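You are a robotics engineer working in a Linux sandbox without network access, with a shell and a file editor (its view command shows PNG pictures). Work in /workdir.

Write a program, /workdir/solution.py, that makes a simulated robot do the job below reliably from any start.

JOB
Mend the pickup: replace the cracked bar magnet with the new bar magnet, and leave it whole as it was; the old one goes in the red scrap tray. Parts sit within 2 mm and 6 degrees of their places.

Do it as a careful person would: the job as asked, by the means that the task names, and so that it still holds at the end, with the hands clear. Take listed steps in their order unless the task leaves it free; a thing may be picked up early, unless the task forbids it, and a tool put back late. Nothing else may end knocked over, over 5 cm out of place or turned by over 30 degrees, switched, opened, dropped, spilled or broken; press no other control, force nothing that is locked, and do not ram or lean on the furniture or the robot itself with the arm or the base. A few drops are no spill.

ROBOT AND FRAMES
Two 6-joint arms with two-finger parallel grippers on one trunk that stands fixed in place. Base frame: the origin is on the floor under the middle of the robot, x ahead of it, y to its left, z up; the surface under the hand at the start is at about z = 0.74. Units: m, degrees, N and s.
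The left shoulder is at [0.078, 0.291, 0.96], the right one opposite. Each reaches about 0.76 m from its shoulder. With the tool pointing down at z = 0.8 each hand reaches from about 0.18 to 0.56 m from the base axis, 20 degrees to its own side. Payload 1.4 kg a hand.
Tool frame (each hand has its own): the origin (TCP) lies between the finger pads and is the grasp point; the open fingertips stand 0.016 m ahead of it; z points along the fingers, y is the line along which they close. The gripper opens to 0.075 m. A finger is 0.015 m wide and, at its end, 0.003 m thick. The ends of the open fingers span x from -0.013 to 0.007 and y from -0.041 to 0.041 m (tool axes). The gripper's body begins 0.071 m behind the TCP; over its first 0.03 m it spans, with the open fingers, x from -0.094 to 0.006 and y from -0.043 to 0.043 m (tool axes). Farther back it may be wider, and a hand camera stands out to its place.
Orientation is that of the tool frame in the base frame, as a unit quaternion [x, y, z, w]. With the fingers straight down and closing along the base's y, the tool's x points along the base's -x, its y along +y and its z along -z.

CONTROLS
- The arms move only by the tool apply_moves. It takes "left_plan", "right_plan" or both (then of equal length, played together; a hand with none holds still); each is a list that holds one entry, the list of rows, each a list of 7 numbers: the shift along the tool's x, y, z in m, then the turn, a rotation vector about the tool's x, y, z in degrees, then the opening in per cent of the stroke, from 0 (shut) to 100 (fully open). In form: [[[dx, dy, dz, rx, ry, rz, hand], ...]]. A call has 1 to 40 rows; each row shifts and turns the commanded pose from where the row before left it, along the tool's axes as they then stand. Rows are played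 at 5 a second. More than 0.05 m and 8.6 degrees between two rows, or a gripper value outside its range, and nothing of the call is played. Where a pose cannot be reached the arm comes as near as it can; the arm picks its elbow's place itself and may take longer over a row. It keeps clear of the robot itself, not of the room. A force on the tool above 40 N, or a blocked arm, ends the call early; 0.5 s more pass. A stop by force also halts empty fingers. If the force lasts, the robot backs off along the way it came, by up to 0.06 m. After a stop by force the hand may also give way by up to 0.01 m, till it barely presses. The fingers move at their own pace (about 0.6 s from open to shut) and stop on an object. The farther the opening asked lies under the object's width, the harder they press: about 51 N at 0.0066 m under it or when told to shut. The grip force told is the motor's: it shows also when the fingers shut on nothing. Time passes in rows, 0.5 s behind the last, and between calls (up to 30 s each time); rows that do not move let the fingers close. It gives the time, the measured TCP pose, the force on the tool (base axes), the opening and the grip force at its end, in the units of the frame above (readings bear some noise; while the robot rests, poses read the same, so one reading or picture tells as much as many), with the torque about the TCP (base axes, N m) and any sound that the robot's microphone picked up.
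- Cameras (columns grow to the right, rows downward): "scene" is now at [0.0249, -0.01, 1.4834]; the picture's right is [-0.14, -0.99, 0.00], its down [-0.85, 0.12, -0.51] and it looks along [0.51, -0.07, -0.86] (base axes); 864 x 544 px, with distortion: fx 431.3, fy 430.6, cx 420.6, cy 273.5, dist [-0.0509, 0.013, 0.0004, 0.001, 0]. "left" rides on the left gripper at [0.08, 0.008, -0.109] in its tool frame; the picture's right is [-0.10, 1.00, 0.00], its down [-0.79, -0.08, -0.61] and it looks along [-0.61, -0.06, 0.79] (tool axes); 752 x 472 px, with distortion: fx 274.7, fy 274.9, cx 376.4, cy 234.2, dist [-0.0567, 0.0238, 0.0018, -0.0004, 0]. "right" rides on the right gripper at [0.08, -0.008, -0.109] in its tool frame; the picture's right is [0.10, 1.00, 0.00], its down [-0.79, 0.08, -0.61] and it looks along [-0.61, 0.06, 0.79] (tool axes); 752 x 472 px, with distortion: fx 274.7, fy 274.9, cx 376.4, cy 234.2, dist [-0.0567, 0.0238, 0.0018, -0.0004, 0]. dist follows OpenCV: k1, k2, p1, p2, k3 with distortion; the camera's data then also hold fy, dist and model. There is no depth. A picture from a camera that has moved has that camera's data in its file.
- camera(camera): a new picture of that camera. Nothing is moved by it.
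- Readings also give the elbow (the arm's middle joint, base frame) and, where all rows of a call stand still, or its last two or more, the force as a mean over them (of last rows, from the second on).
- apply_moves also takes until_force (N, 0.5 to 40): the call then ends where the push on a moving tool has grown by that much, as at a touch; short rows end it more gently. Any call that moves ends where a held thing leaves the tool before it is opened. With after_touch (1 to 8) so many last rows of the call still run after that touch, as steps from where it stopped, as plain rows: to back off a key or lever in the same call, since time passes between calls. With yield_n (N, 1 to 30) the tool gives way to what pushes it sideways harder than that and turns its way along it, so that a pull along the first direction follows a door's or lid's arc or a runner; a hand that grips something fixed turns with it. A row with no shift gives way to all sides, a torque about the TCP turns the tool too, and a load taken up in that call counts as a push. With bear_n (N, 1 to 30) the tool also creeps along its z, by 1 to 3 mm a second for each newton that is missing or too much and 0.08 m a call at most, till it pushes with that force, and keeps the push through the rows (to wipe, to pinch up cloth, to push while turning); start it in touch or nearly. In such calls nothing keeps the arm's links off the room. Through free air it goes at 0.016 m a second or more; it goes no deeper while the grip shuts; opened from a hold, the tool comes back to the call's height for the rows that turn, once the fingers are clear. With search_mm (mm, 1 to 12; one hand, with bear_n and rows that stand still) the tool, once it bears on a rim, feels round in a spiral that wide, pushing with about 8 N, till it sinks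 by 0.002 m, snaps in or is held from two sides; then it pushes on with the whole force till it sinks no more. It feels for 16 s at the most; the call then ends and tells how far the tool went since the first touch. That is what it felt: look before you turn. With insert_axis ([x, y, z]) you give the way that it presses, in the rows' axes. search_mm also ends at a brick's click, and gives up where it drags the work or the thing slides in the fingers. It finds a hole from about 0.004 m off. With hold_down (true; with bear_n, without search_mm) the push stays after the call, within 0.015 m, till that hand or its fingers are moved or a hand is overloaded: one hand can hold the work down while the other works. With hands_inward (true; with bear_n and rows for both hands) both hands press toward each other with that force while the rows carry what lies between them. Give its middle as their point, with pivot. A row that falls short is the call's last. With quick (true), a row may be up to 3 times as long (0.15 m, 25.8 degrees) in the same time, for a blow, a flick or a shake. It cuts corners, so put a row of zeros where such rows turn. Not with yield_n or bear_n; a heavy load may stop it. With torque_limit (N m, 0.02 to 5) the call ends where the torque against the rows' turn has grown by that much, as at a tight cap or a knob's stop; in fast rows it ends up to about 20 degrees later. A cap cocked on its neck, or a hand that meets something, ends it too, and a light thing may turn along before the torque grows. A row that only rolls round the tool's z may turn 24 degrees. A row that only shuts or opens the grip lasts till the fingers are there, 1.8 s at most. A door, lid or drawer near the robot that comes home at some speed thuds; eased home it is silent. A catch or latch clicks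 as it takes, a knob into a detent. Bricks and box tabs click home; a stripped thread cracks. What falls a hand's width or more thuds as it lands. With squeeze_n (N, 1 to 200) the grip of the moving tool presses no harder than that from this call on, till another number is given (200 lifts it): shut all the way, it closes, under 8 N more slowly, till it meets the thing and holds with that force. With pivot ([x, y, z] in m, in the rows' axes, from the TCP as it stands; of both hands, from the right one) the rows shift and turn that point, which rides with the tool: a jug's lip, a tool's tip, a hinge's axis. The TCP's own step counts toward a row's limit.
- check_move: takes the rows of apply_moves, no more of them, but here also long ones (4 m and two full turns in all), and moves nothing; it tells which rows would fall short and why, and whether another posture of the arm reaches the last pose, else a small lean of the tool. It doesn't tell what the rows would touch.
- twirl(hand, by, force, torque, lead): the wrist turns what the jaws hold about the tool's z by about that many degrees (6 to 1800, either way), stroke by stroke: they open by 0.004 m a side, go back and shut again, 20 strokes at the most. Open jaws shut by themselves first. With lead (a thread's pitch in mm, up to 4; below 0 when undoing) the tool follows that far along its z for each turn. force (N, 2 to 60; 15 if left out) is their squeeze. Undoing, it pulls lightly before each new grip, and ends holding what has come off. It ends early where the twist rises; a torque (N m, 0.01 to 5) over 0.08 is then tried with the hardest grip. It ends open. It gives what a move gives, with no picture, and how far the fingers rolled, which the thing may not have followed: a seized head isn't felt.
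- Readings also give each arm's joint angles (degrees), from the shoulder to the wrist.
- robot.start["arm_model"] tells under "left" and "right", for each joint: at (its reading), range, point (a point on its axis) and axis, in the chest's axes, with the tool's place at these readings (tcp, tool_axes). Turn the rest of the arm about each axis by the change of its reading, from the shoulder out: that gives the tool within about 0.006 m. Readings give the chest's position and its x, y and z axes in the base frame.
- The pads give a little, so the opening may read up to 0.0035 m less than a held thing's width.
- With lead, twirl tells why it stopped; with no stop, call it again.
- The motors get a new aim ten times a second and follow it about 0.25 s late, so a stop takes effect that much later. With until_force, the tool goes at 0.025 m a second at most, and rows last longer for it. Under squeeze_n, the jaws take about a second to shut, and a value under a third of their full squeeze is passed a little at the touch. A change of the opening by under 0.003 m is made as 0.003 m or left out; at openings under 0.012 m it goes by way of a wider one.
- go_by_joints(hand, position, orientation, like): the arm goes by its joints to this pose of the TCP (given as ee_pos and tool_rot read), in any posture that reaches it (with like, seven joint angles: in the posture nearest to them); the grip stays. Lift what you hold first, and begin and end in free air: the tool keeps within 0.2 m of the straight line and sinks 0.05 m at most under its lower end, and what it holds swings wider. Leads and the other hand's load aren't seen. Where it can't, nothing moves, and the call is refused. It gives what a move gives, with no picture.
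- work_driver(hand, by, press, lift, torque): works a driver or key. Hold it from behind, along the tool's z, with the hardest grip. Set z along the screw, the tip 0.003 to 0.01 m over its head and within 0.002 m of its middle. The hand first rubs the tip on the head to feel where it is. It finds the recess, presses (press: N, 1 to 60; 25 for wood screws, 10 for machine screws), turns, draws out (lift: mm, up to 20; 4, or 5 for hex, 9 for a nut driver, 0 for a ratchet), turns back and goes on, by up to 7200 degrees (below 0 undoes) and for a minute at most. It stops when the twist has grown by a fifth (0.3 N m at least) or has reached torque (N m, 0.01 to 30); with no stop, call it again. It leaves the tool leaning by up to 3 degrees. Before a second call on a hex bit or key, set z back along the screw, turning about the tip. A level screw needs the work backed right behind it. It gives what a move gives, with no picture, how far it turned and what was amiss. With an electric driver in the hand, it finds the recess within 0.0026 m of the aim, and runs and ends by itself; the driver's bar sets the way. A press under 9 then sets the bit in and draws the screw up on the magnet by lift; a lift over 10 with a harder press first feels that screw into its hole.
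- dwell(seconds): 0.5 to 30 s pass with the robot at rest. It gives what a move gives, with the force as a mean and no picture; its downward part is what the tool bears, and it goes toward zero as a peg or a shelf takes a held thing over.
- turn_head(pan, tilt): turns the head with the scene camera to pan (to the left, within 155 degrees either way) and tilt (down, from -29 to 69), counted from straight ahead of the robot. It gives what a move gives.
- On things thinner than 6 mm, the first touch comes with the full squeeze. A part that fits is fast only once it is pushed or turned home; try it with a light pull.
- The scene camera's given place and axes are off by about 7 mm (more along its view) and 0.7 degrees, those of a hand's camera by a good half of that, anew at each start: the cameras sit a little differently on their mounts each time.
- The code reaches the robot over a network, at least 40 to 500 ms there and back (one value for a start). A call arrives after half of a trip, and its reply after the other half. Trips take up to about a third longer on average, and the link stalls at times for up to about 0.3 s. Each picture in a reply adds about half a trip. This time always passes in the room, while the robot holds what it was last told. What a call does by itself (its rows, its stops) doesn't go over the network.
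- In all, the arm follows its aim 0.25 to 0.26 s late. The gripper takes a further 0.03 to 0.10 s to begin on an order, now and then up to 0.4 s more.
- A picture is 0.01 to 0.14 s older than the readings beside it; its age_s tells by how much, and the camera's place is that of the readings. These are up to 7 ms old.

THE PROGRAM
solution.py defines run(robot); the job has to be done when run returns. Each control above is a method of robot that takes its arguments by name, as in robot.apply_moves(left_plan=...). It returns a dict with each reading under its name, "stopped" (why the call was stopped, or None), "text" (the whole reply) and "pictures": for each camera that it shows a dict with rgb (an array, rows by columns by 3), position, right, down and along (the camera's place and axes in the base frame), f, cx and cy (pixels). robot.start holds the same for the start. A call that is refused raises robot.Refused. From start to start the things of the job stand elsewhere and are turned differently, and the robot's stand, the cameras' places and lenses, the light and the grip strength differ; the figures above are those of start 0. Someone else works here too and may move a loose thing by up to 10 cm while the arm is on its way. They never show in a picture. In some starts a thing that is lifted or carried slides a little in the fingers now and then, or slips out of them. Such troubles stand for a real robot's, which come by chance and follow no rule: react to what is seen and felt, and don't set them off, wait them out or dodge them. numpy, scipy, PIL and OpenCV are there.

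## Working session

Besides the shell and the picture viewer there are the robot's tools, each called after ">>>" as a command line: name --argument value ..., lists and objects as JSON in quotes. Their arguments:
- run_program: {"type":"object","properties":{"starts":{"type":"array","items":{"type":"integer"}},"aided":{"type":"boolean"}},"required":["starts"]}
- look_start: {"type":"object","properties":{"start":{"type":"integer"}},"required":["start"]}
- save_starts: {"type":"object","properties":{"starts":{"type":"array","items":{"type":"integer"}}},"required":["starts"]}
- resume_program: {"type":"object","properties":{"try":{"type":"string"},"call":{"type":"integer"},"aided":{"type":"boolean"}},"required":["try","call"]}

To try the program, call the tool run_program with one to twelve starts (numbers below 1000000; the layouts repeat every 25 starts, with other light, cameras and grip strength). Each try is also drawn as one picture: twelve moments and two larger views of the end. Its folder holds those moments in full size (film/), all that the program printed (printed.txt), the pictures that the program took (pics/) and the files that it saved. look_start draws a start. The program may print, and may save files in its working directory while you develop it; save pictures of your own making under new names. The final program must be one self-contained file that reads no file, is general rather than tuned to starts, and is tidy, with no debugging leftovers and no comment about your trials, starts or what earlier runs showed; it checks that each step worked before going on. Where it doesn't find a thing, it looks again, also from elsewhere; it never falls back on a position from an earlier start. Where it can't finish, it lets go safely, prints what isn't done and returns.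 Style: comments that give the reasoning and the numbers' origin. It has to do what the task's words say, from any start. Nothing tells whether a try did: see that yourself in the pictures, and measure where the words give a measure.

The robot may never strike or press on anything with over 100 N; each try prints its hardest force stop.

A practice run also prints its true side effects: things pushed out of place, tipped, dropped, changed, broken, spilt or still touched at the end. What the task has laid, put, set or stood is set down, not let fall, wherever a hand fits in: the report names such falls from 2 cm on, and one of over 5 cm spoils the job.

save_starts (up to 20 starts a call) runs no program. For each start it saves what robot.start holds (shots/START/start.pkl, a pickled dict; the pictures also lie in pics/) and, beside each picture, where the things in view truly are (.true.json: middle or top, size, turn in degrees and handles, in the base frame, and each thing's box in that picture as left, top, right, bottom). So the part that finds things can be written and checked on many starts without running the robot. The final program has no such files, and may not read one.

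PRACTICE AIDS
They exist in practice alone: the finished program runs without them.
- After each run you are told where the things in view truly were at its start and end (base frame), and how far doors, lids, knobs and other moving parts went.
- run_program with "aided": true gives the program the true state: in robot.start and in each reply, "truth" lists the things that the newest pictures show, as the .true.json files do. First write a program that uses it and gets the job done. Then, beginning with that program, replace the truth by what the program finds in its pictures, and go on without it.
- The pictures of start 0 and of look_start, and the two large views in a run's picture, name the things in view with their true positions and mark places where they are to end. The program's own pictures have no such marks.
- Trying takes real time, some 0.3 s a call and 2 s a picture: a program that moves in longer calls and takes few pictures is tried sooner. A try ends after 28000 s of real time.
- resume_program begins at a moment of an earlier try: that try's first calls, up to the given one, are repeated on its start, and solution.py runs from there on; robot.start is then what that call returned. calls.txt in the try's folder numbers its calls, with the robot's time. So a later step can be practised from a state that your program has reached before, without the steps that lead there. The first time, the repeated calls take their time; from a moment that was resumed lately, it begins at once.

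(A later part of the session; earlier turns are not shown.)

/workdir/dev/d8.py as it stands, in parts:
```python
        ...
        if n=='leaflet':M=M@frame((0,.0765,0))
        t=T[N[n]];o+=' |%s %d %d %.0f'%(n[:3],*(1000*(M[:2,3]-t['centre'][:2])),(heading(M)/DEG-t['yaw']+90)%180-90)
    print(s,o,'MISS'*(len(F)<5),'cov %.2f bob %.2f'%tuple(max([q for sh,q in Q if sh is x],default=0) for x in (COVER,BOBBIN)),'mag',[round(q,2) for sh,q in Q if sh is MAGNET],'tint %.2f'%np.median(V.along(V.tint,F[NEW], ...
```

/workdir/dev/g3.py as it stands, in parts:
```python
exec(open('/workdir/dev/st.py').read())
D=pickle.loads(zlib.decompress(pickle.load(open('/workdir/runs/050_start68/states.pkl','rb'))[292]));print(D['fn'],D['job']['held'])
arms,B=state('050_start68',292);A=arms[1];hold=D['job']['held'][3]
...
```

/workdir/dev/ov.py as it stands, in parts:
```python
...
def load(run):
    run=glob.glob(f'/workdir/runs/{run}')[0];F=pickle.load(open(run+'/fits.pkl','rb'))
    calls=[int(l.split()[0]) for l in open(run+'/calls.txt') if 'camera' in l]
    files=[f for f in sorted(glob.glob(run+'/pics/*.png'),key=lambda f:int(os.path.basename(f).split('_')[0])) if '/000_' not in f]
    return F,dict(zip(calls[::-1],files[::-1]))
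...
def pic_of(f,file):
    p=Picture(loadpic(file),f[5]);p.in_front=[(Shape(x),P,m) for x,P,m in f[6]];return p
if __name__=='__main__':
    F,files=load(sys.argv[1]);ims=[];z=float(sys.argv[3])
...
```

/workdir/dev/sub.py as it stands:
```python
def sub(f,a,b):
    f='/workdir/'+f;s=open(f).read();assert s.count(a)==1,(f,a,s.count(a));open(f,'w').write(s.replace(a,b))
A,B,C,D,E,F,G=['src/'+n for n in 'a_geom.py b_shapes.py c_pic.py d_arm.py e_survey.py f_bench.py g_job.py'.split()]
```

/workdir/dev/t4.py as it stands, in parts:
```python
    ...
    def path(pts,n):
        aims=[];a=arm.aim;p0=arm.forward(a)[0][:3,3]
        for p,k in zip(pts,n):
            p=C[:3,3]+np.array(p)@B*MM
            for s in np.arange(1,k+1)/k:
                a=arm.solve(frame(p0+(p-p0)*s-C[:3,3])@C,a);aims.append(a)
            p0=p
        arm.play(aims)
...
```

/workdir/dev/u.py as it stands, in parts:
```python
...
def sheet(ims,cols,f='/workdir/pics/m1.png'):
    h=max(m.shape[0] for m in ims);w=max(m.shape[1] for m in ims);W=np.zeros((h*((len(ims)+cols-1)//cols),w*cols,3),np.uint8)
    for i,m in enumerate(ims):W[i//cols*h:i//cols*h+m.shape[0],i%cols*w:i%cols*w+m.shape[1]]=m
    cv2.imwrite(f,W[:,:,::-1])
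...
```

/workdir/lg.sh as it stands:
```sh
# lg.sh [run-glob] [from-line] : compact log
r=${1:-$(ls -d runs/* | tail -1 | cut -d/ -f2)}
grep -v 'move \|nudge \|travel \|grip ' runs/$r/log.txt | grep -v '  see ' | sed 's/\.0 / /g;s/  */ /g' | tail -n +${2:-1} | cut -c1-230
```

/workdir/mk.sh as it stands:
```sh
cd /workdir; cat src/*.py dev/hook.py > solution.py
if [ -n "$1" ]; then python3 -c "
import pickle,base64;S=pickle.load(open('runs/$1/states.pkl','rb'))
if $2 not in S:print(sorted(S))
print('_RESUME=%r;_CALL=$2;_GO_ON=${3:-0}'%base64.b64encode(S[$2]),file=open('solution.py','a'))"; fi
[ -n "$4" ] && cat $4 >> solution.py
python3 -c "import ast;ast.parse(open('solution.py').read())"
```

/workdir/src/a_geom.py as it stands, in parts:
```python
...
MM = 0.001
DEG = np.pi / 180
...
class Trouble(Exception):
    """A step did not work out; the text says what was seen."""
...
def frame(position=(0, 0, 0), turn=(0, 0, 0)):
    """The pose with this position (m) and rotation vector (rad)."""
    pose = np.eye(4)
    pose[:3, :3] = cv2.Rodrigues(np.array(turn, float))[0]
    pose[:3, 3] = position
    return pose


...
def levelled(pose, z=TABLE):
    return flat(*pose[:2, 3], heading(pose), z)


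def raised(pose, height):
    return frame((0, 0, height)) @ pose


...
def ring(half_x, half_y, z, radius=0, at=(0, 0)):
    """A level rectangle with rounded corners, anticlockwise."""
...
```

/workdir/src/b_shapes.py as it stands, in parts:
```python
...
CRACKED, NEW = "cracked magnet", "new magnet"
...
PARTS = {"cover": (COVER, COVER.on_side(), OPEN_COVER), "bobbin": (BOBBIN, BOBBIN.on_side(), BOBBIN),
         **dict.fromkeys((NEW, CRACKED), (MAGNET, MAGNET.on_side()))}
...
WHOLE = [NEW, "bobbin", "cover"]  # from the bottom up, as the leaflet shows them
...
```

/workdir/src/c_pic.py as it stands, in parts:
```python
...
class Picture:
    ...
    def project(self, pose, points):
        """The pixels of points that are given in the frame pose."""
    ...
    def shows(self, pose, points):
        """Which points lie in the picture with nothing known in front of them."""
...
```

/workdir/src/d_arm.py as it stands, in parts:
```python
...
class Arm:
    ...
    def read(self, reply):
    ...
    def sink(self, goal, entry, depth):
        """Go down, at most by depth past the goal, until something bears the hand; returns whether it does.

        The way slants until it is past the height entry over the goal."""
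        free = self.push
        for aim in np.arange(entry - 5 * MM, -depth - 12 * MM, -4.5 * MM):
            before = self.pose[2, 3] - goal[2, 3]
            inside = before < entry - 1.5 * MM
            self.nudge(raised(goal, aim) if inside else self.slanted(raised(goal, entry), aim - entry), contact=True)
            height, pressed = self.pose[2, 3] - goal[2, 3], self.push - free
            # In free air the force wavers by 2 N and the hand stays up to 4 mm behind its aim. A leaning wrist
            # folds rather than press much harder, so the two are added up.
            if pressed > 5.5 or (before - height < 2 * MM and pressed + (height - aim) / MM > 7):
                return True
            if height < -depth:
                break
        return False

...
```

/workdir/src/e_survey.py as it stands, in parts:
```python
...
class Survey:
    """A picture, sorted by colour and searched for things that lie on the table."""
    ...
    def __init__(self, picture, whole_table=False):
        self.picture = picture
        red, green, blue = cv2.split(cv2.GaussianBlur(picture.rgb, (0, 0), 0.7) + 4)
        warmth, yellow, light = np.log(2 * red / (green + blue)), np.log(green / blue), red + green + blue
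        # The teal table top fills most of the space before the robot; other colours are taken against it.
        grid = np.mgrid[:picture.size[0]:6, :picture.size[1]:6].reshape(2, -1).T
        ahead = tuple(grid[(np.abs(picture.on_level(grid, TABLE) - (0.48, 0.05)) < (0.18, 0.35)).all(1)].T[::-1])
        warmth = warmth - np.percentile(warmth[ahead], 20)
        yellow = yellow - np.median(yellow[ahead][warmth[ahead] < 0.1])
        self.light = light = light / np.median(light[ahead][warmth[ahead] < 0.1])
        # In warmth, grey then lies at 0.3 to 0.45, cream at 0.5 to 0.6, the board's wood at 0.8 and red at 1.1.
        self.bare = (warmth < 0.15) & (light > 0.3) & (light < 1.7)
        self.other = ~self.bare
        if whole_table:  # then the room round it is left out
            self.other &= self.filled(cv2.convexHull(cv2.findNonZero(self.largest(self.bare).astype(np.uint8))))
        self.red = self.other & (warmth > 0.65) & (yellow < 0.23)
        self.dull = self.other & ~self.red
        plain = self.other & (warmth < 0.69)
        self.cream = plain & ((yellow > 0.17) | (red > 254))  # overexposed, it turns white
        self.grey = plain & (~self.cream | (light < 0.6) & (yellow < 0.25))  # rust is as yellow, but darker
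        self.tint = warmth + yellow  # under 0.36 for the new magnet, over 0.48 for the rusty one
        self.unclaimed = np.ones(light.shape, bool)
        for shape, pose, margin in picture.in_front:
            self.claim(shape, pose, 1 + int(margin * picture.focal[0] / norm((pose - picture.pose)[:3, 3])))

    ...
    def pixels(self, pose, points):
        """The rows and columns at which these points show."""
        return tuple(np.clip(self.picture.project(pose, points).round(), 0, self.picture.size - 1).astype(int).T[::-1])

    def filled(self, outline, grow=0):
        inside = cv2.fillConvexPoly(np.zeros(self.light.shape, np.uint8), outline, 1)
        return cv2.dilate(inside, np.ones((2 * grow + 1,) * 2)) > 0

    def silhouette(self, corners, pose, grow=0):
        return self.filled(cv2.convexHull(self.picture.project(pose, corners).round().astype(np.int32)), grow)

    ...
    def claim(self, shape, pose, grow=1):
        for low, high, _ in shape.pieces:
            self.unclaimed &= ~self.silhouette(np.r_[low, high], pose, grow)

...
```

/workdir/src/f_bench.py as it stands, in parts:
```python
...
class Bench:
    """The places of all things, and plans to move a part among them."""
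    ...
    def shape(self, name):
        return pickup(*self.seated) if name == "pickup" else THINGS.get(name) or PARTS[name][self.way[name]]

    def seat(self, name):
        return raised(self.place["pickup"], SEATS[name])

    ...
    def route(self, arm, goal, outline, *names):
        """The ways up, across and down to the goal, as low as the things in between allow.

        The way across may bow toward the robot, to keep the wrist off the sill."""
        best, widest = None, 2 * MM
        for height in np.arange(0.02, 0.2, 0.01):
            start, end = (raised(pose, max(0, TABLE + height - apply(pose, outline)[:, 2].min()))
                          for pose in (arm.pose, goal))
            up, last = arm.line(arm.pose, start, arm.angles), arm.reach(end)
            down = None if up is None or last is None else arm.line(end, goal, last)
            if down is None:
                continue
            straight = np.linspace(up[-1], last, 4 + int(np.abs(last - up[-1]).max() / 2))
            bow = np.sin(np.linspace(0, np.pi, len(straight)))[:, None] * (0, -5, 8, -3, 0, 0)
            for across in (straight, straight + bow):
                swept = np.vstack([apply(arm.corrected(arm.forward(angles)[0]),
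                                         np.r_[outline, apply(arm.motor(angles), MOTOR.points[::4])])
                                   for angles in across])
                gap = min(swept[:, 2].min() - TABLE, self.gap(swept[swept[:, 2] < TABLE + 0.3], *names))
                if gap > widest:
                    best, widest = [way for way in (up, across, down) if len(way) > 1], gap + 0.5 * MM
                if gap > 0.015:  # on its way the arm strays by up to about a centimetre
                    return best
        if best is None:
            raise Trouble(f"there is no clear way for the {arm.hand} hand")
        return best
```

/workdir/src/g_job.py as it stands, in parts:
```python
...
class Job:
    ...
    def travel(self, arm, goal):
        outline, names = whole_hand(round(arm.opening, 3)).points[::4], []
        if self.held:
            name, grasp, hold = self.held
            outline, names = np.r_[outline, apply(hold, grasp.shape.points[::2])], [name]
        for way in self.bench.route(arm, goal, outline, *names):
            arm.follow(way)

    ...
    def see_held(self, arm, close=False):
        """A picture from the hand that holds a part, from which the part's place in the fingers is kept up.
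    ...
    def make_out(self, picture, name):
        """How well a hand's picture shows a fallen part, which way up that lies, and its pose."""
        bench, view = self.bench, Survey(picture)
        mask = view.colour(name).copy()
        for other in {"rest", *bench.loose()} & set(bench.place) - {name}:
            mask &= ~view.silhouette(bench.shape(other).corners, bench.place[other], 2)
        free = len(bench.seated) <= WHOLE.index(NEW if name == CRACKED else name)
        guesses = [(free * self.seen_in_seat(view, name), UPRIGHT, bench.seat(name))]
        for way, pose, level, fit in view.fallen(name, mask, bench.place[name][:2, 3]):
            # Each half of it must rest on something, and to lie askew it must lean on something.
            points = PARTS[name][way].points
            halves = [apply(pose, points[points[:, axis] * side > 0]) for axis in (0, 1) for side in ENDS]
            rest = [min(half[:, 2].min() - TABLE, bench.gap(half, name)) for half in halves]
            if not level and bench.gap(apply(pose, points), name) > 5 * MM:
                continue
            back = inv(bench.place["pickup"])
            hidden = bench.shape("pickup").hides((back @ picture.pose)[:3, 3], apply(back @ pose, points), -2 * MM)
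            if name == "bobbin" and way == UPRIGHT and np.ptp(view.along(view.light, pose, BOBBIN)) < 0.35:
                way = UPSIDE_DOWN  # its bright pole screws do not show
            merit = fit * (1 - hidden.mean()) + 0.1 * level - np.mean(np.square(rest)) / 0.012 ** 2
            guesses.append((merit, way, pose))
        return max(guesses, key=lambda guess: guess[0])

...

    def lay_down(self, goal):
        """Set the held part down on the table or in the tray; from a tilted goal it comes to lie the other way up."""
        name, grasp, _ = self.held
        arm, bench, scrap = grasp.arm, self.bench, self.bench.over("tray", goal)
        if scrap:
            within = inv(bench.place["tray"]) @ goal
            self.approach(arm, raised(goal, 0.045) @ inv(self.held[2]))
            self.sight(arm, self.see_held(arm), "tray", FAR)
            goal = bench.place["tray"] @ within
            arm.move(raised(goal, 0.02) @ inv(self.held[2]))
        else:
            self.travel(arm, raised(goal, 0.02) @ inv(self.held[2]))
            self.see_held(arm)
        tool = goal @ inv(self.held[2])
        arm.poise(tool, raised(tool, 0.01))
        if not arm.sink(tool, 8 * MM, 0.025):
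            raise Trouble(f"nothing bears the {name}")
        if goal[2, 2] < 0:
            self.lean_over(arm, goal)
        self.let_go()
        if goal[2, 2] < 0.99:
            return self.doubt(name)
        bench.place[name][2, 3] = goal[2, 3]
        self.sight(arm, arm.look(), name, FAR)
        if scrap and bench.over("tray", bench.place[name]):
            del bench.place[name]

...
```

View /workdir/runs/054_start111/film.png

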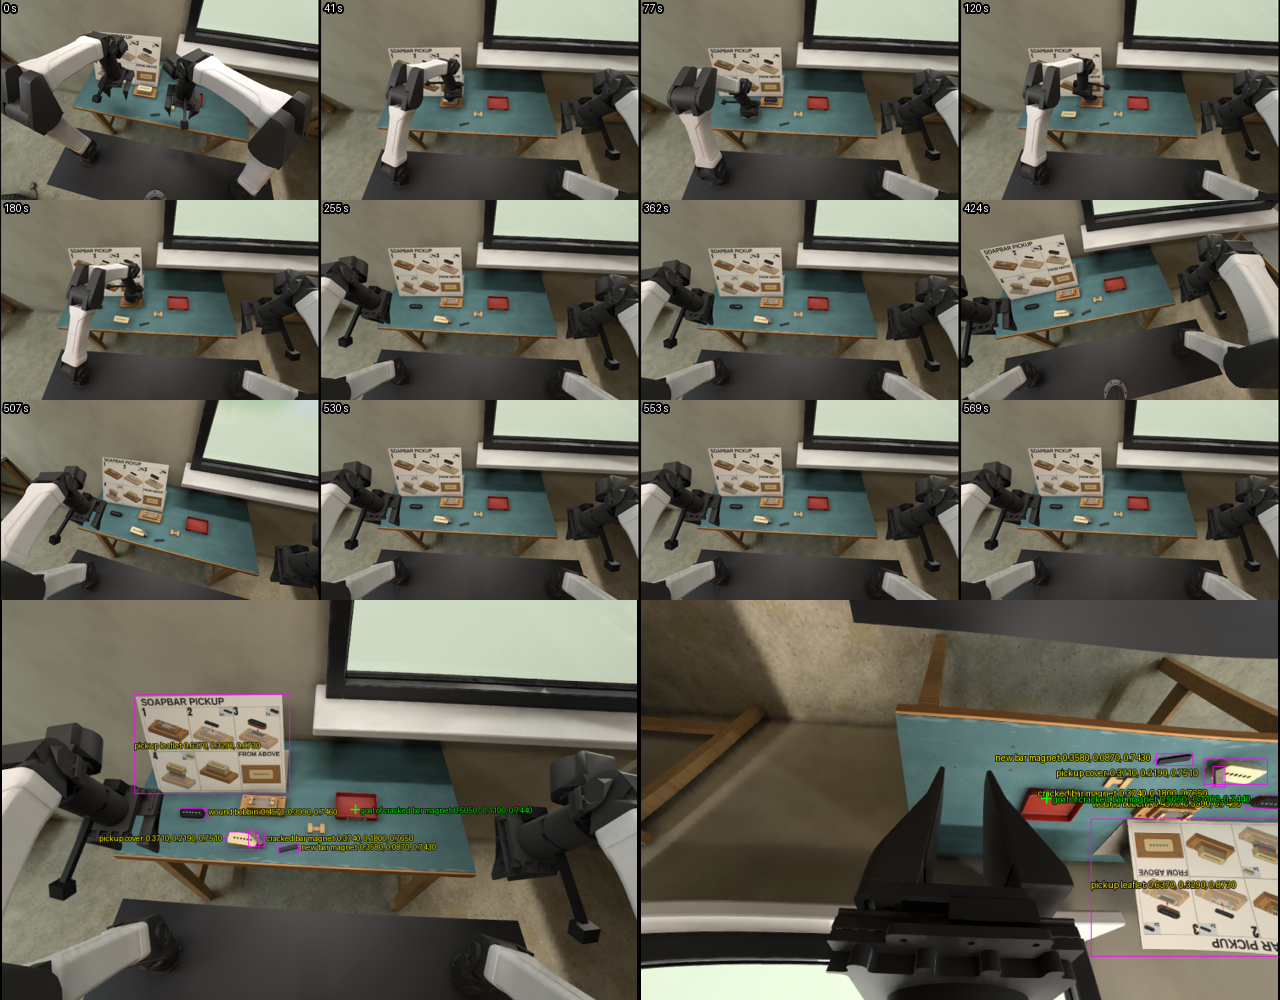

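```bash
cd /workdir; grep -av 'nudge\|move ' runs/054_start111/log.txt | sed -n '1,200p' | awk '$1<101' | sed 's/\.0 / /g;s/  */ /g' | cut -c1-200; python3 dev/ov.py 054_start111 3 1.2 34:150,0,600,330 87:150,0,600,330 95:150,0,600,330
```

```text
 0 0 see fingers 0.83 -3.4 -5.7 1.4 0.1 0.2 -0.2
 0 0 see fingers 0.84 2.8 2.1 -0.7 0.1 0.1 0.0
 4 11 ODD 
 4 11 SURVEY body 0 0 0; pickup 504 181 -90; leaflet 569 326 -88; tray 514 -111 -90; rest 432 10 -90; new magnet 365 88 -73; cracked magnet 504 181 -90; bobbin 504 181 -90; cover 504 181 -90; sill 497
 4 11 see P3 0.84 1.9 -17.1 -8.5 -1.2 0.6 -1.7
 4 11 see P3 0.92 -13.9 -11.7 9.4 1 1.8 -1.4
 4 11 TRANSFER cover -> table
 4 11 PICK cover left lean 10 ends False off 0 way 0 at 503.9 181 768 -0 -0 -90.1
 5 22 grip 50 -> 50.0
 5 22 travel left err 10.3 -1.2 4.2 -0.6 -1.2 1.7
 7 28 see P3 0.79 3 1.4 1.8 -0.5 -0.3 0.1
 7 28 travel left err 7.7 1 2 -0.2 -1.7 1.6
 9 32 see P3 0.83 0.3 -0.2 0.7 0 0.1 0.1
 15 41 steer -3.1 0.3 h25 y0.2 | 2.2 0.2 h17 y0.1 | 0.1 0.3 h4 y0.1 m0.83 tilt 0.4 0.8 elbow 70
 18 46 see P3 0.81 0.1 0 -0.4 0 -0 -0.1
 20 48 see P3 0.82 -0 -0.3 0.2 -0.1 0 0.1
 22 51 see P3 0.81 -2.3 0.9 -0.1 0.1 0 0.2
 23 54 grip 0 -> 35.9
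 25 57 see P3 0.80 0.2 -0.1 0.1 -0 -0.2 0.1
 26 59 heard: pop
 27 59 LAY 410 300 740 -0 -0 -90.1
 27 59 travel left err 7.4 -0.3 1 -0.3 -1.5 1.2
 37 81 grip 50 -> 50.0
 39 83 see cover 0.85 -1.1 -0.2 -0.6 -0.6 0.4 -0.1
 39 83 TRANSFER bobbin -> table
 39 83 PICK bobbin left lean 10 ends False off 0 way 0 at 503.9 181 776 -0 -0 -90.1
 40 85 grip 43.1 -> 42.9
 40 85 travel left err 6.7 0.1 1.6 -0.7 -2.2 1.2
 43 99 see P2 0.73 1.2 -3.1 0.2 -1 0.4 -0.4
 49 107 steer -3.8 0.7 h24 y0.5 | 1 0 h20 y-0.3 | -0.1 -0.2 h8 y0.2 m0.78 tilt 0.3 0.9 elbow 67
 52 112 see P2 0.72 -0.3 -0.4 0.1 0.2 0.1 0.1
 53 115 grip 0 -> 28.5
 55 117 see P2 0.83 -1.4 0.4 0 0.7 -0.1 0.1
 57 120 LAY 470 400 740 -0 -0 -90.1
 57 120 travel left err 9.8 1 0.9 -1.2 -2 1.5
 66 140 grip 43.1 -> 43.3
 68 142 see bobbin 0.90 0.5 -0.4 -0.5 0.2 -0.9 0.0
 68 142 TRANSFER cracked magnet -> tray
 68 142 PICK cracked magnet left lean 10 ends False off 0 way 0 at 503.9 181 769.5 -0 -0 -90.1
 69 156 grip 21.3 -> 22.6
 69 156 travel left err 10 0.3 1.3 -0.4 -1.8 1.5
 72 169 see P1 0.79 1.3 2.3 0.3 0.1 0.2 -0.1
 78 177 steer -4.9 -0.4 h25 y-0.3 | 2 0.2 h19 y-0.2 | 0.8 0 h10 y0 m0.76 tilt 0.1 -0.1 elbow 72
 81 184 grip 0 -> 11.5
 83 186 see P1 0.77 -2.5 0.6 0.2 0.1 -0 0.2
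 85 189 LAY 380 180 740 0 0 45.0
 85 189 travel left err 7.5 -0.6 0.9 -0.4 -1.5 1.2
 93 211 grip 21.3 -> 21.5
 95 213 see magnet 0.72 6.3 -1.5 17.4 0 0 -0.1
 95 213 TRANSFER cracked magnet -> tray
 95 213 PICK cracked magnet right lean 30 ends False off 0 way 0 at 385.9 184.3 740 0 0 45.1
 96 225 grip 21.3 -> 21.8
 96 225 travel left err 7.5 -0.6 -16.5 -0.4 -1.5 1.2
 98 233 travel right err 21 -12 1.3 -1.8 1 1.4
100 242 see magnet 0.83 -5 -8.3 32.9 0 -0 1.8
100 242 TROUBLE the right hand does not see the cracked magnet where it wasTraceback (most recent call last):
  File "/workdir/dev/ov.py", line 16, in <module>
    p=Picture(loadpic(files[c]));im=draw(p,[],cr,z,f'{c} '+' '.join('%s %.2f'%(f[1],f[4]) for f in fs))
                      ~~~~~^^^
KeyError: 34
```

```bash
cd /workdir; cat > dev/h1.py <<'E'
# at each set-down: what the hand's picture shows round the goal, and how high the part came to rest
exec(open('/workdir/dev/ov.py').read().split("if __name__")[0])
import zlib,re
out=[];ims=[]
for run in sorted(r for g in sys.argv[1:] for r in glob.glob(f'/workdir/runs/{g}_*')):
    name=os.path.basename(run);S=pickle.load(open(run+'/states.pkl','rb'));F,files=load(name)
    L=open(run+'/log.txt',errors='ignore').read().split('\n')
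    for i,l in enumerate(L):
        if ' LAY ' not in l:continue
        c=int(l.split()[0]);g=np.array(l.split('LAY')[1].split(),float);goal=frame(g[:3]*MM,g[3:]*DEG)
        if g[2]!=740:continue
        if c not in S:continue
        D=pickle.loads(zlib.decompress(S[c]));B=Bench([]);B.__dict__.update(D['bench'])
        if D['job']['held'] is None:continue
        part=D['job']['held'][1];G=D['job']['held'][2];shape=PARTS[G[2][0]][G[2][1]]
        fs=[f for f in F if f[0] and int(f[0].split('_')[0])>c]
        if not fs:continue
        f=fs[0];k=int(f[0].split('_')[0])
        if k not in files or 'scene' in f[0]:continue
        p=pic_of(f,files[k]);p.in_front.append((shape,f[2],1.5*MM))
        V=Survey(p)
        for n,P in B.place.items():
            if n!=part and n not in B.seated and n not in('body','sill'):V.claim(B.shape(n),P,4)
        hx,hy,_=shape.size/MM
        area=V.silhouette(ring(hx+15,hy+20,3,15),goal)
        odd=cv2.morphologyEx((V.other&V.unclaimed).astype(np.uint8),cv2.MORPH_OPEN,np.ones((7,7)))>0
        dz=next((float(x.split()[7]) for x in L[i:i+40] if ' see ' in x and int(x.split()[0])>k),np.nan)
        out.append(((odd&area).sum(),(area&V.unclaimed).sum(),area.sum(),dz,name,c,k,part))
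        im=np.clip(p.rgb,0,255).astype(np.uint8);im[odd&area]=(255,0,255);im[~V.unclaimed]//=2
        im[cv2.morphologyEx(area.astype(np.uint8),cv2.MORPH_GRADIENT,np.ones((2,2)))>0]=(255,255,0);im=im[:360,150:600].copy()
        cv2.putText(im,'%s %d %d'%(name,k,out[-1][0]),(4,14),0,.5,(255,255,255),1);ims.append(im)
o=np.argsort([-x[0] for x in out])
for i in o[:12]:print(out[i])
print(len(out),'visible share',np.percentile([x[1]/x[2] for x in out],[0,10,50,90]))
print('dz',np.sort([x[3] for x in out]).round(1)[np.r_[:6,-12:0]])
sheet([ims[i] for i in list(o[:8])+list(o[-4:])],4)
E
python3 dev/h1.py 050 051 052 054
```

```text
(np.int64(1866), np.int64(7212), np.int64(10175), 17.4, '054_start111', 85, 89, 'cracked magnet')
(np.int64(770), np.int64(11321), np.int64(21988), -0.4, '051_start24', 54, 57, 'bobbin')
(np.int64(496), np.int64(11916), np.int64(17120), 6.1, '051_start2', 163, 165, 'bobbin')
(np.int64(397), np.int64(12283), np.int64(20461), -0.4, '051_start21', 24, 28, 'cover')
(np.int64(361), np.int64(7898), np.int64(10262), 1.4, '052_start23', 79, 82, 'cracked magnet')
(np.int64(258), np.int64(11327), np.int64(20100), -0.9, '054_start106', 51, 54, 'bobbin')
(np.int64(243), np.int64(11465), np.int64(20168), -0.7, '050_start64', 55, 59, 'bobbin')
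(np.int64(241), np.int64(10904), np.int64(19185), -1.5, '050_start66', 53, 56, 'bobbin')
(np.int64(238), np.int64(9953), np.int64(17184), -0.6, '050_start61', 54, 57, 'bobbin')
(np.int64(228), np.int64(10456), np.int64(19477), -0.9, '052_start11', 55, 58, 'bobbin')
(np.int64(194), np.int64(11049), np.int64(19243), -1.4, '050_start57', 55, 58, 'bobbin')
(np.int64(185), np.int64(11440), np.int64(16570), -0.3, '051_start21', 52, 55, 'bobbin')
117 visible share [  0.00   0.48   0.58   0.76]
dz [-10.20  -3.70  -3.50  -3.20  -3.00  -2.90   5.10   5.10   5.50   6.10   6.20   7.10   7.10   7.90   7.90   8.10  11.90  17.40]/workdir/src/e_survey.py:51: RuntimeWarning: invalid value encountered in cast
  return self.filled(cv2.convexHull(self.picture.project(pose, corners).round().astype(np.int32)), grow)
```

View /workdir/pics/m1.png

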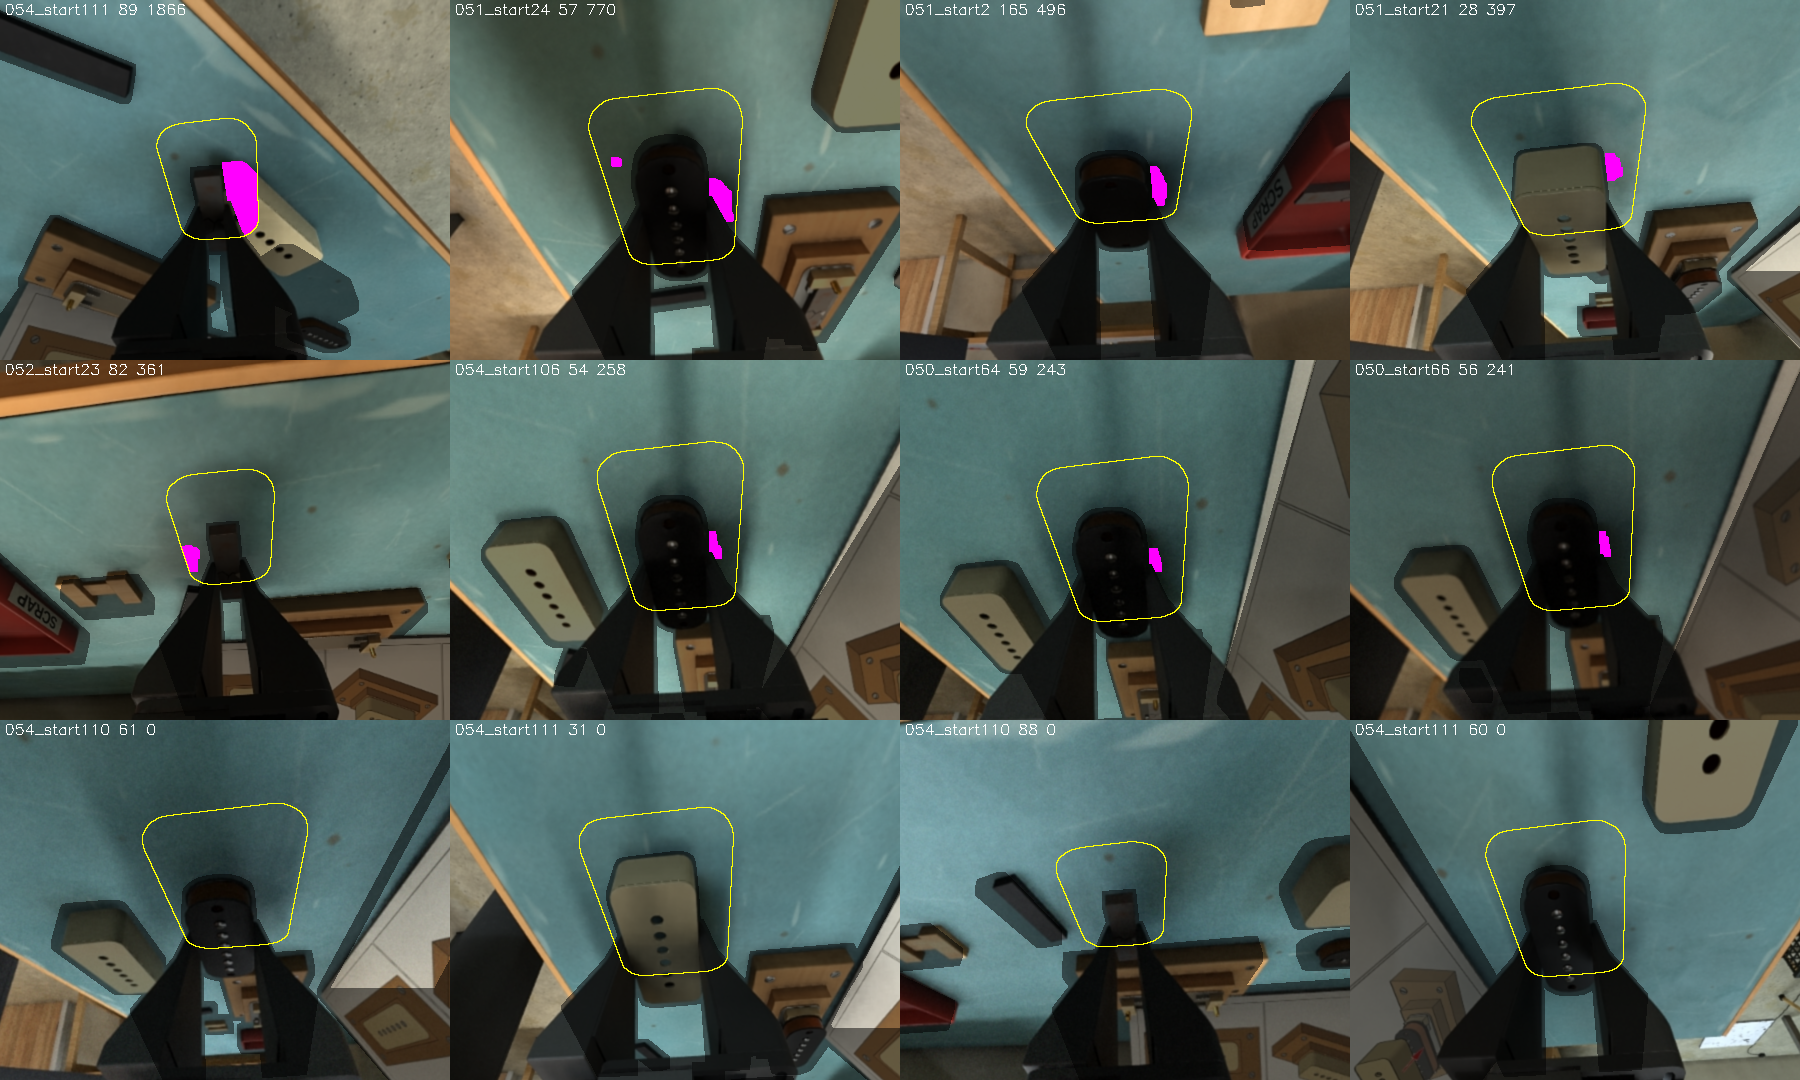

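```bash
cd /workdir; cat > /tmp/e2.py <<'E'
exec(open('/workdir/dev/sub.py').read())
sub(E,'''        self.red = self.other & (warmth > 0.65)''','''        self.solid = self.other & (warmth > 0.27)  # unlike the table in deep shade
        self.red = self.other & (warmth > 0.65)''')
E
python3 /tmp/e2.py; sed -i 's/V.other&V.unclaimed/V.solid\&V.unclaimed/' dev/h1.py
python3 - <<'E'
s=open('/workdir/dev/h1.py').read()
s=s.replace("        V=Survey(p)\n","""        V=Survey(p)
        for n,P in B.place.items():
            if n in PARTS and n!=part and n not in B.seated:
                m=V.silhouette(B.shape(n).corners,P)&V.unclaimed
                if m.sum()>800 and p.shows(P,B.shape(n).points).mean()>.8:SH_.setdefault(n,[]).append((cv2.morphologyEx((V.solid&V.unclaimed).astype(np.uint8),cv2.MORPH_OPEN,np.ones((7,7)))[m].mean(),cv2.morphologyEx((V.other&V.unclaimed).astype(np.uint8),cv2.MORPH_OPEN,np.ones((7,7)))[m].mean()))
""").replace("out=[];","SH_={};out=[];")+"for n,v in SH_.items():print(n,len(v),np.percentile(np.array(v)[:,0]/(1e-3+np.array(v)[:,1]),[0,10,30,50]))\n"
open('/workdir/dev/h1.py','w').write(s)
E
python3 dev/h1.py 050 051 052 054 2>/dev/null
```

```text
(np.int64(1798), np.int64(7212), np.int64(10175), 17.4, '054_start111', 85, 89, 'cracked magnet')
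(np.int64(0), np.int64(10007), np.int64(21013), 0.5, '050_start43', 23, 26, 'cover')
(np.int64(0), np.int64(7482), np.int64(10506), 3.6, '050_start43', 82, 85, 'cracked magnet')
(np.int64(0), np.int64(10626), np.int64(19130), -2.1, '050_start43', 52, 55, 'bobbin')
(np.int64(0), np.int64(10913), np.int64(22386), 0.0, '050_start55', 25, 28, 'cover')
(np.int64(0), np.int64(11944), np.int64(20088), 0.5, '050_start55', 59, 62, 'bobbin')
(np.int64(0), np.int64(6962), np.int64(10555), 3.4, '050_start55', 87, 89, 'cracked magnet')
(np.int64(0), np.int64(7269), np.int64(9619), 4.6, '050_start43', 143, 146, 'new magnet')
(np.int64(0), np.int64(11049), np.int64(19243), -1.4, '050_start57', 55, 58, 'bobbin')
(np.int64(0), np.int64(10423), np.int64(19890), -0.7, '050_start61', 25, 29, 'cover')
(np.int64(0), np.int64(9953), np.int64(17184), -0.6, '050_start61', 54, 57, 'bobbin')
(np.int64(0), np.int64(6240), np.int64(9079), 8.1, '050_start61', 84, 88, 'cracked magnet')
117 visible share [  0.00   0.48   0.58   0.76]
dz [-10.20  -3.70  -3.50  -3.20  -3.00  -2.90   5.10   5.10   5.50   6.10   6.20   7.10   7.10   7.90   7.90   8.10  11.90  17.40]
cover 31 [  0.92   0.95   0.96   0.97]
bobbin 10 [  0.51   0.89   0.93   0.95]
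new magnet 18 [  0.00   0.29   0.70   0.80]
```

```bash
cd /workdir; sed -i 's/(warmth > 0.27)  # unlike/(warmth > 0.24)  # unlike/' src/e_survey.py; sed "s/^            if n!=part and n not in B.seated and n not in('body','sill'):V.claim.*/            pass/; s/ring(hx+15,hy+20,3,15)/ring(hx+12,hy+16,3,15)/" dev/h1.py > dev/h2.py; python3 dev/h2.py 049 050 051 052 054 2>/dev/null | cut -c1-150
```

```text
(no output)
```

```bash
cd /workdir; python3 dev/h2.py 050 051 052 054 2>&1 | cut -c1-150
```

```text
/workdir/src/e_survey.py:52: RuntimeWarning: invalid value encountered in cast
  return self.filled(cv2.convexHull(self.picture.project(pose, corners).round().astype(np.int32)), grow)
(np.int64(1374), np.int64(5130), np.int64(7850), 17.4, '054_start111', 85, 89, 'cracked magnet')
(np.int64(0), np.int64(7183), np.int64(17696), 0.5, '050_start43', 23, 26, 'cover')
(np.int64(0), np.int64(5355), np.int64(8136), 3.6, '050_start43', 82, 85, 'cracked magnet')
(np.int64(0), np.int64(7840), np.int64(15866), -2.1, '050_start43', 52, 55, 'bobbin')
(np.int64(0), np.int64(7835), np.int64(18781), 0.0, '050_start55', 25, 28, 'cover')
(np.int64(0), np.int64(8766), np.int64(16439), 0.5, '050_start55', 59, 62, 'bobbin')
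(np.int64(0), np.int64(4854), np.int64(8148), 3.4, '050_start55', 87, 89, 'cracked magnet')
(np.int64(0), np.int64(5256), np.int64(7423), 4.6, '050_start43', 143, 146, 'new magnet')
(np.int64(0), np.int64(8049), np.int64(15736), -1.4, '050_start57', 55, 58, 'bobbin')
(np.int64(0), np.int64(7606), np.int64(16655), -0.7, '050_start61', 25, 29, 'cover')
(np.int64(0), np.int64(7332), np.int64(14159), -0.6, '050_start61', 54, 57, 'bobbin')
(np.int64(0), np.int64(4397), np.int64(7008), 8.1, '050_start61', 84, 88, 'cracked magnet')
117 visible share [  0.38   0.42   0.52   0.71]
dz [-10.20  -3.70  -3.50  -3.20  -3.00  -2.90   5.10   5.10   5.50   6.10   6.20   7.10   7.10   7.90   7.90   8.10  11.90  17.40]
cover 31 [  0.94   0.97   0.98   0.98]
bobbin 10 [  0.73   0.92   0.94   0.96]
new magnet 18 [  0.56   0.63   0.76   0.84]
```

```bash
cd /workdir; cat > /tmp/e3.py <<'E'
exec(open('/workdir/dev/sub.py').read())
sub(G,'''            self.travel(arm, raised(goal, 0.02) @ inv(self.held[2]))
            self.see_held(arm)
''','''            self.travel(arm, raised(goal, 0.035) @ inv(self.held[2]))
            self.check_spot(Survey(self.see_held(arm)), goal)
''')
sub(G,'''    def lay_down(self, goal):
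''','''    def check_spot(self, view, goal):
        """Someone may have left a thing at the goal since the head saw it free; then it is taken off the map."""
        name, grasp, _ = self.held
        half_x, half_y, _ = grasp.shape.size / MM
        taken = cv2.erode((view.solid & view.unclaimed).astype(np.uint8), np.ones((7, 7)))  # no specks or scratches
        if taken[view.silhouette(ring(half_x + 12, half_y + 16, 3, 15), levelled(goal))].sum() > 20:
            beyond = norm(Survey.CELLS - goal[:2, 3], axis=1).reshape(Survey.SIZE) - 0.07
            self.bench.room = np.minimum(self.bench.room, beyond)
            raise Trouble(f"something lies where the {name} was to be set down")

    def lay_down(self, goal):
''')
sub(G,'''        free = len(bench.seated) <= WHOLE.index(NEW if name == CRACKED else name)
''','''        # It can be in its seat only if that was free, and if it was last known close by.
        free = (len(bench.seated) <= WHOLE.index(NEW if name == CRACKED else name)
                and norm((self.unsure[name] - bench.seat(name))[:2, 3]) < 0.08)
''')
sub(F,'''        """The ways up, across and down to the goal, as low as the things in between allow.

        The way across may bow toward the robot, to keep the wrist off the sill."""
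        best, widest = None, 2 * MM
        for height in np.arange(0.02, 0.2, 0.01):
''','''        """The ways up, across and down to the goal, as low as the things in between allow.

        If it can, the way across also passes over any loose thing, in case one has been moved. It may bow
        toward the robot, to keep the wrist off the sill."""
        best, widest = None, 2 * MM
        for height in *np.arange(0.035, 0.2, 0.01), 0.02:
''')
sub(E,'''        return self.filled(cv2.convexHull(self.picture.project(pose, corners).round().astype(np.int32)), grow)
''','''        pixels = np.clip(self.picture.project(pose, corners).round(), -1e4, 1e4)
        return self.filled(cv2.convexHull(pixels.astype(np.int32)), grow)
''')
E
python3 /tmp/e3.py; sh mk.sh 054_start111 85 1
```

```text
(no output)
```

>>> resume_program --try "054_start111" --call 85

```text
start 111: the program ran to its end; ended at 614 s after 204 calls; force stops 0; side effects: none; picture: runs/055_start111/film.png
truly, at the start (base frame, m): new bar magnet middle [0.358, 0.087, 0.743], turned 107.0 degrees; wound bobbin middle [0.495, 0.18, 0.782], turned -90.0 degrees; pickup cover middle [0.495, 0.18, 0.779], turned -90.0 degrees; red scrap tray top [0.505, -0.11, 0.744], turned -90.0 degrees; magnet rest middle [0.425, 0.01, 0.744], turned -90.0 degrees; red scrap tray middle [0.505, -0.11, 0.752], turned -90.0 degrees; pickup leaflet middle [0.637, 0.329, 0.873], turned -87.0 degrees
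truly, at the end (base frame, m): wound bobbin middle [0.496, 0.18, 0.782], turned -90.0 degrees; pickup cover middle [0.495, 0.18, 0.779], turned -90.0 degrees; cracked bar magnet middle [0.507, -0.11, 0.747], turned -180.0 degrees; red scrap tray top [0.505, -0.111, 0.744], turned -90.0 degrees; pickup leaflet middle [0.637, 0.329, 0.873], turned -87.0 degrees; red scrap tray middle [0.505, -0.111, 0.752], turned -90.0 degrees
89 something lies where the crack own
Done: the new magnet is in the pickup, and the cracked one is in the scrap tray.
```

```bash
cd /workdir; grep -a '' runs/054_start100/log.txt | awk '$1>=68 && $1<=97' | sed 's/\.0 / /g;s/  */ /g' | cut -c1-170; for r in 102 110; do echo == $r; sh lg.sh 054_start$r | sed -n '/TRANSFER bobbin -> pickup/,$p' | grep -v 'SURVEY\|ODD' | cut -c1-250; done
```

```text
 68 123 see bobbin 0.75 0.1 0.2 -2.9 -1 0.1 0.3
 68 123 TRANSFER cracked magnet -> tray
 68 123 PICK cracked magnet right lean 30 ends False off 0 way 0 at 520.4 73.4 769.5 0 0 -89.1
 69 132 grip 21.3 -> 21.3
 69 132 travel left err 23.3 -7.3 4.3 -1.8 -2.7 2.2
 70 139 travel right err 38.8 -14.2 4.3 -1.9 1.5 -1.2
 72 146 see P1 0.74 -2.9 11.3 6.4 0.3 0.8 0.6
 72 146 travel right err 27.2 -14.9 -0.5 -2.7 1.8 -1.8
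 74 151 see P1 0.81 3 1.3 3.2 -0.4 -0.3 0.0
 77 156 nudge -2.5 -5 -9 | -1.3 2 -0 left 1.6 1.6 5.4 | -0.1 0.5 0 F -2.9 -1.5 -0.5
 79 158 nudge -3 -1.8 -7.2 | -0 0.6 -0.1 left 1.7 2 8 | 0.8 -0.6 -0.1 F 0.6 0.7 -0.5
 81 160 nudge 4.6 5 16.5 | 1 -0.5 -0.1 left -1.1 -3.2 -8.3 | -0.4 1.3 -0.3 F -1.7 -1.8 -1.3
 83 162 nudge -3.6 -1.6 -9 | -0.6 1.4 -0.1 left 2.8 2 8.6 | 0.3 0.1 -0.1 F 3.3 1.4 -0.5
 84 162 steer 1 2.4 h27 y0 | 0.2 -0.5 h13 y0.1 | 0.7 -1 h-3 y0.1 | -0.3 -0.9 h22 y0.1 | 0.4 -0.3 h4 y0.1 m0.74 tilt -0.6 -0.1 elbow 36
 85 165 nudge -3.6 -2.6 -9.1 | 0.6 0.1 -0.1 left -3.6 -2.5 -9.5 | 0.7 -0.1 -0.1 F -2 -1.8 0.7
 86 166 grip 0 -> 0.0
 88 169 grip 19 -> 19.0
 88 169 TROUBLE the fingers missed the cracked magnet
 89 170 grip 23 -> 23.0
 90 172 travel right err 25 -13.1 -4.7 -2.7 1.4 -1.8
 93 182 ODD 
 93 182 SURVEY body 0 0 0; pickup 520 73 -89; leaflet 621 190 -87; tray 537 -223 -88; rest 451 -101 -90; new magnet 405 21 -104; cracked magnet 520 73 -89; bobbin 508 243
 93 182 INSPECT cracked magnet 520.4 73.4 769.5 0 0 -89.1
 93 182 travel left err 23.3 -7.3 4.3 -1.8 -2.7 2.2
 95 198 grip 75 -> 74.6
 96 198 see board 0.69 -2.5 -0.1 2.5 1.7 0.9 0.3
 96 198 in seat cracked magnet 0.71
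 96 198 MADE OUT cracked magnet merit 0.71 way 0 520.4 73.4 769.5 0 0 -89.1 
 96 198 TRANSFER cracked magnet -> tray
 96 198 PICK cracked magnet right lean 35 ends False off 0 way 0 at 520.4 73.4 769.5 0 0 -89.1
 97 210 grip 21.3 -> 23.0
 97 210 travel left err 26.2 -8.2 1.9 -2.7 -1 2.0
== 102
153 294 TRANSFER bobbin -> pickup
153 294 PICK bobbin left lean 10 ends False off 0 way 0 at 425.2 322.1 740 -0 -0 -90.8
162 307 steer 0.1 -0.4 h23 y0.3 | -2.3 -0 h15 y0.1 | -0.9 0.2 h5 y-0.1 m0.88 tilt -0.1 3.2 elbow 111
170 320 INSERT
182 337 steer -3 -0.5 h24 y0 | 0.1 -0.2 h15 y0.1 | 1.5 0.9 h1 y-0.1 | 0.3 0.2 h22 y0.1 | -0.5 0.6 h5 y0.1 m0.78 tilt 1.2 0.9 elbow 44
185 341 LANDED 0.3 1.4 7.2 -1 0.9 0.1 
197 355 steer -3.7 -1.1 h24 y-0.2 | -0.2 -0.4 h23 y-0.1 | 1.5 0 h10 y-0.1 | 0.3 0.8 h7 y-0 | 0.1 0.7 h5 y-0.1 m0.78 tilt 0.1 -0.1 elbow 48
201 361 LANDED 0.4 0.8 0.3 0.5 -0.2 0 
205 366 in seat bobbin 0.97
205 366 TRANSFER cover -> pickup
205 366 PICK cover left lean 10 ends False off 0 way 0 at 507.3 301.4 740 -0 -0 -90.7
214 378 steer -4.2 0.2 h25 y0.2 | 1.7 -0.7 h21 y-0.1 | 1.1 -0.5 h12 y-0.1 m0.84 tilt -0.5 0.9 elbow 84
224 392 INSERT
237 410 steer -2 0.7 h21 y-0.2 | -0.4 0.9 h10 y-0.2 | 2 0.7 h4 y-0.2 | -0 -0.5 h24 y0.1 | -0.1 -0.4 h3 y0.1 m0.78 tilt 1.2 0.8 elbow 45
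240 414 LANDED 1.8 4.6 19.6 0.3 0.6 0 
252 428 steer -0.8 -0.7 h18 y0.1 | 0.7 -0.2 h-4 y0.1 | -0.6 0.2 h21 y0.1 | 0.6 0.7 h8 y-0.1 | -0 0.1 h5 y0.3 m0.77 tilt 0.6 1.1 elbow 42
255 432 LANDED -0.2 -0 15.2 -1 0.7 -0.1 
259 437 steer -0.1 0.1 h11 y-0.1 m0.77 tilt 0.5 0.8 elbow 39
265 447 LANDED -0.2 0.3 1.9 -1.7 0.9 0.1 
268 461 heard: snap
273 471 in seat cover 0.95
278 483 END cpu 54
== 110
163 315 TRANSFER bobbin -> pickup
163 315 PICK bobbin left lean 25 ends False off 0 way 0 at 512.5 299 740 0 0 -89.3
173 329 steer -4.5 0.5 h23 y0.4 | 0.7 0.6 h19 y-0.1 | 1.2 0.7 h10 y-0.1 m0.81 tilt 0.2 -0.3 elbow 64
181 343 INSERT
200 367 steer -3.2 -0.1 h22 y-0.1 | -0.1 -0.9 h18 y-0.2 | 1.5 -0.9 h6 y0.1 | 1.1 0.2 h5 y0.1 | -2.3 0.3 h3 y-0.2 | 0.8 0.5 h11 y0.1 | 0.8 0.6 h8 y0.1 | 0.3 0.2 h3 y0 m0.68 tilt 0.3 0.5 elbow 44
203 372 LANDED 0.3 0.3 6.1 -0.6 0.5 0 
221 393 steer -5.5 0.7 h43 y0.1 | -1.1 0.9 h43 y-0 | 0.6 0 h39 y-0 | -0.1 -0.8 h38 y0.2 | -0.4 -0.5 h27 y0.4 | -0.4 -0.4 h22 y0.1 | -0.1 0.2 h16 y0.2 | -0.4 0.2 h7 y0.2 m0.69 tilt -0.2 -2.4 elbow 52
225 399 LANDED -0.7 0.9 1 2.2 0.3 0.2 
229 404 in seat bobbin 0.97
229 404 TRANSFER cover -> pickup
229 404 PICK cover left lean 25 ends False off 0 way 0 at 427.6 257.5 740 -0 -0 -90.2
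239 419 steer -0.3 0.5 h20 y-0 | 1.2 0.5 h13 y-0 | 0.3 0.2 h5 y-0.2 m0.85 tilt 0.4 2.8 elbow 94
247 430 INSERT
264 454 steer -2.5 -0.2 h31 y0.1 | -1.7 -0.4 h28 y-0 | 0.6 -0.5 h27 y-0 | 1.6 -0.2 h19 y-0.4 | 0.6 1 h18 y0.2 | 0.2 0.9 h6 y0.6 | 0.2 -0.2 h6 y0.1 m0.71 tilt 0.4 -0.5 elbow 41
270 464 LANDED 0.1 -0.3 1.3 1.7 0.9 0.5 
272 474 heard: snap
277 483 in seat cover 0.88
280 492 END cpu 53
```

```bash
cd /workdir; cat > /tmp/e4.py <<'E'
exec(open('/workdir/dev/sub.py').read())
sub(D,'''            # In free air the force wavers by 2 N and the hand stays up to 4 mm behind its aim. A leaning wrist
            # folds rather than press much harder, so the two are added up.
            if pressed > 5.5 or (before - height < 2 * MM and pressed + (height - aim) / MM > 7):
                return True
''','''            # In free air the force wavers by 2 N and the hand stays up to 4 mm behind its aim. A leaning wrist
            # folds rather than press much harder, so the two are added up. A stretched arm may stick for a whole
            # step, so short of the goal it takes more to be believed.
            held_back = pressed + (height - aim) / MM > (7 if height < 3 * MM else 12)
            if pressed > 5.5 or (before - height < 2 * MM and held_back):
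                return True
''')
E
python3 /tmp/e4.py; sh mk.sh
```

```text
(no output)
```

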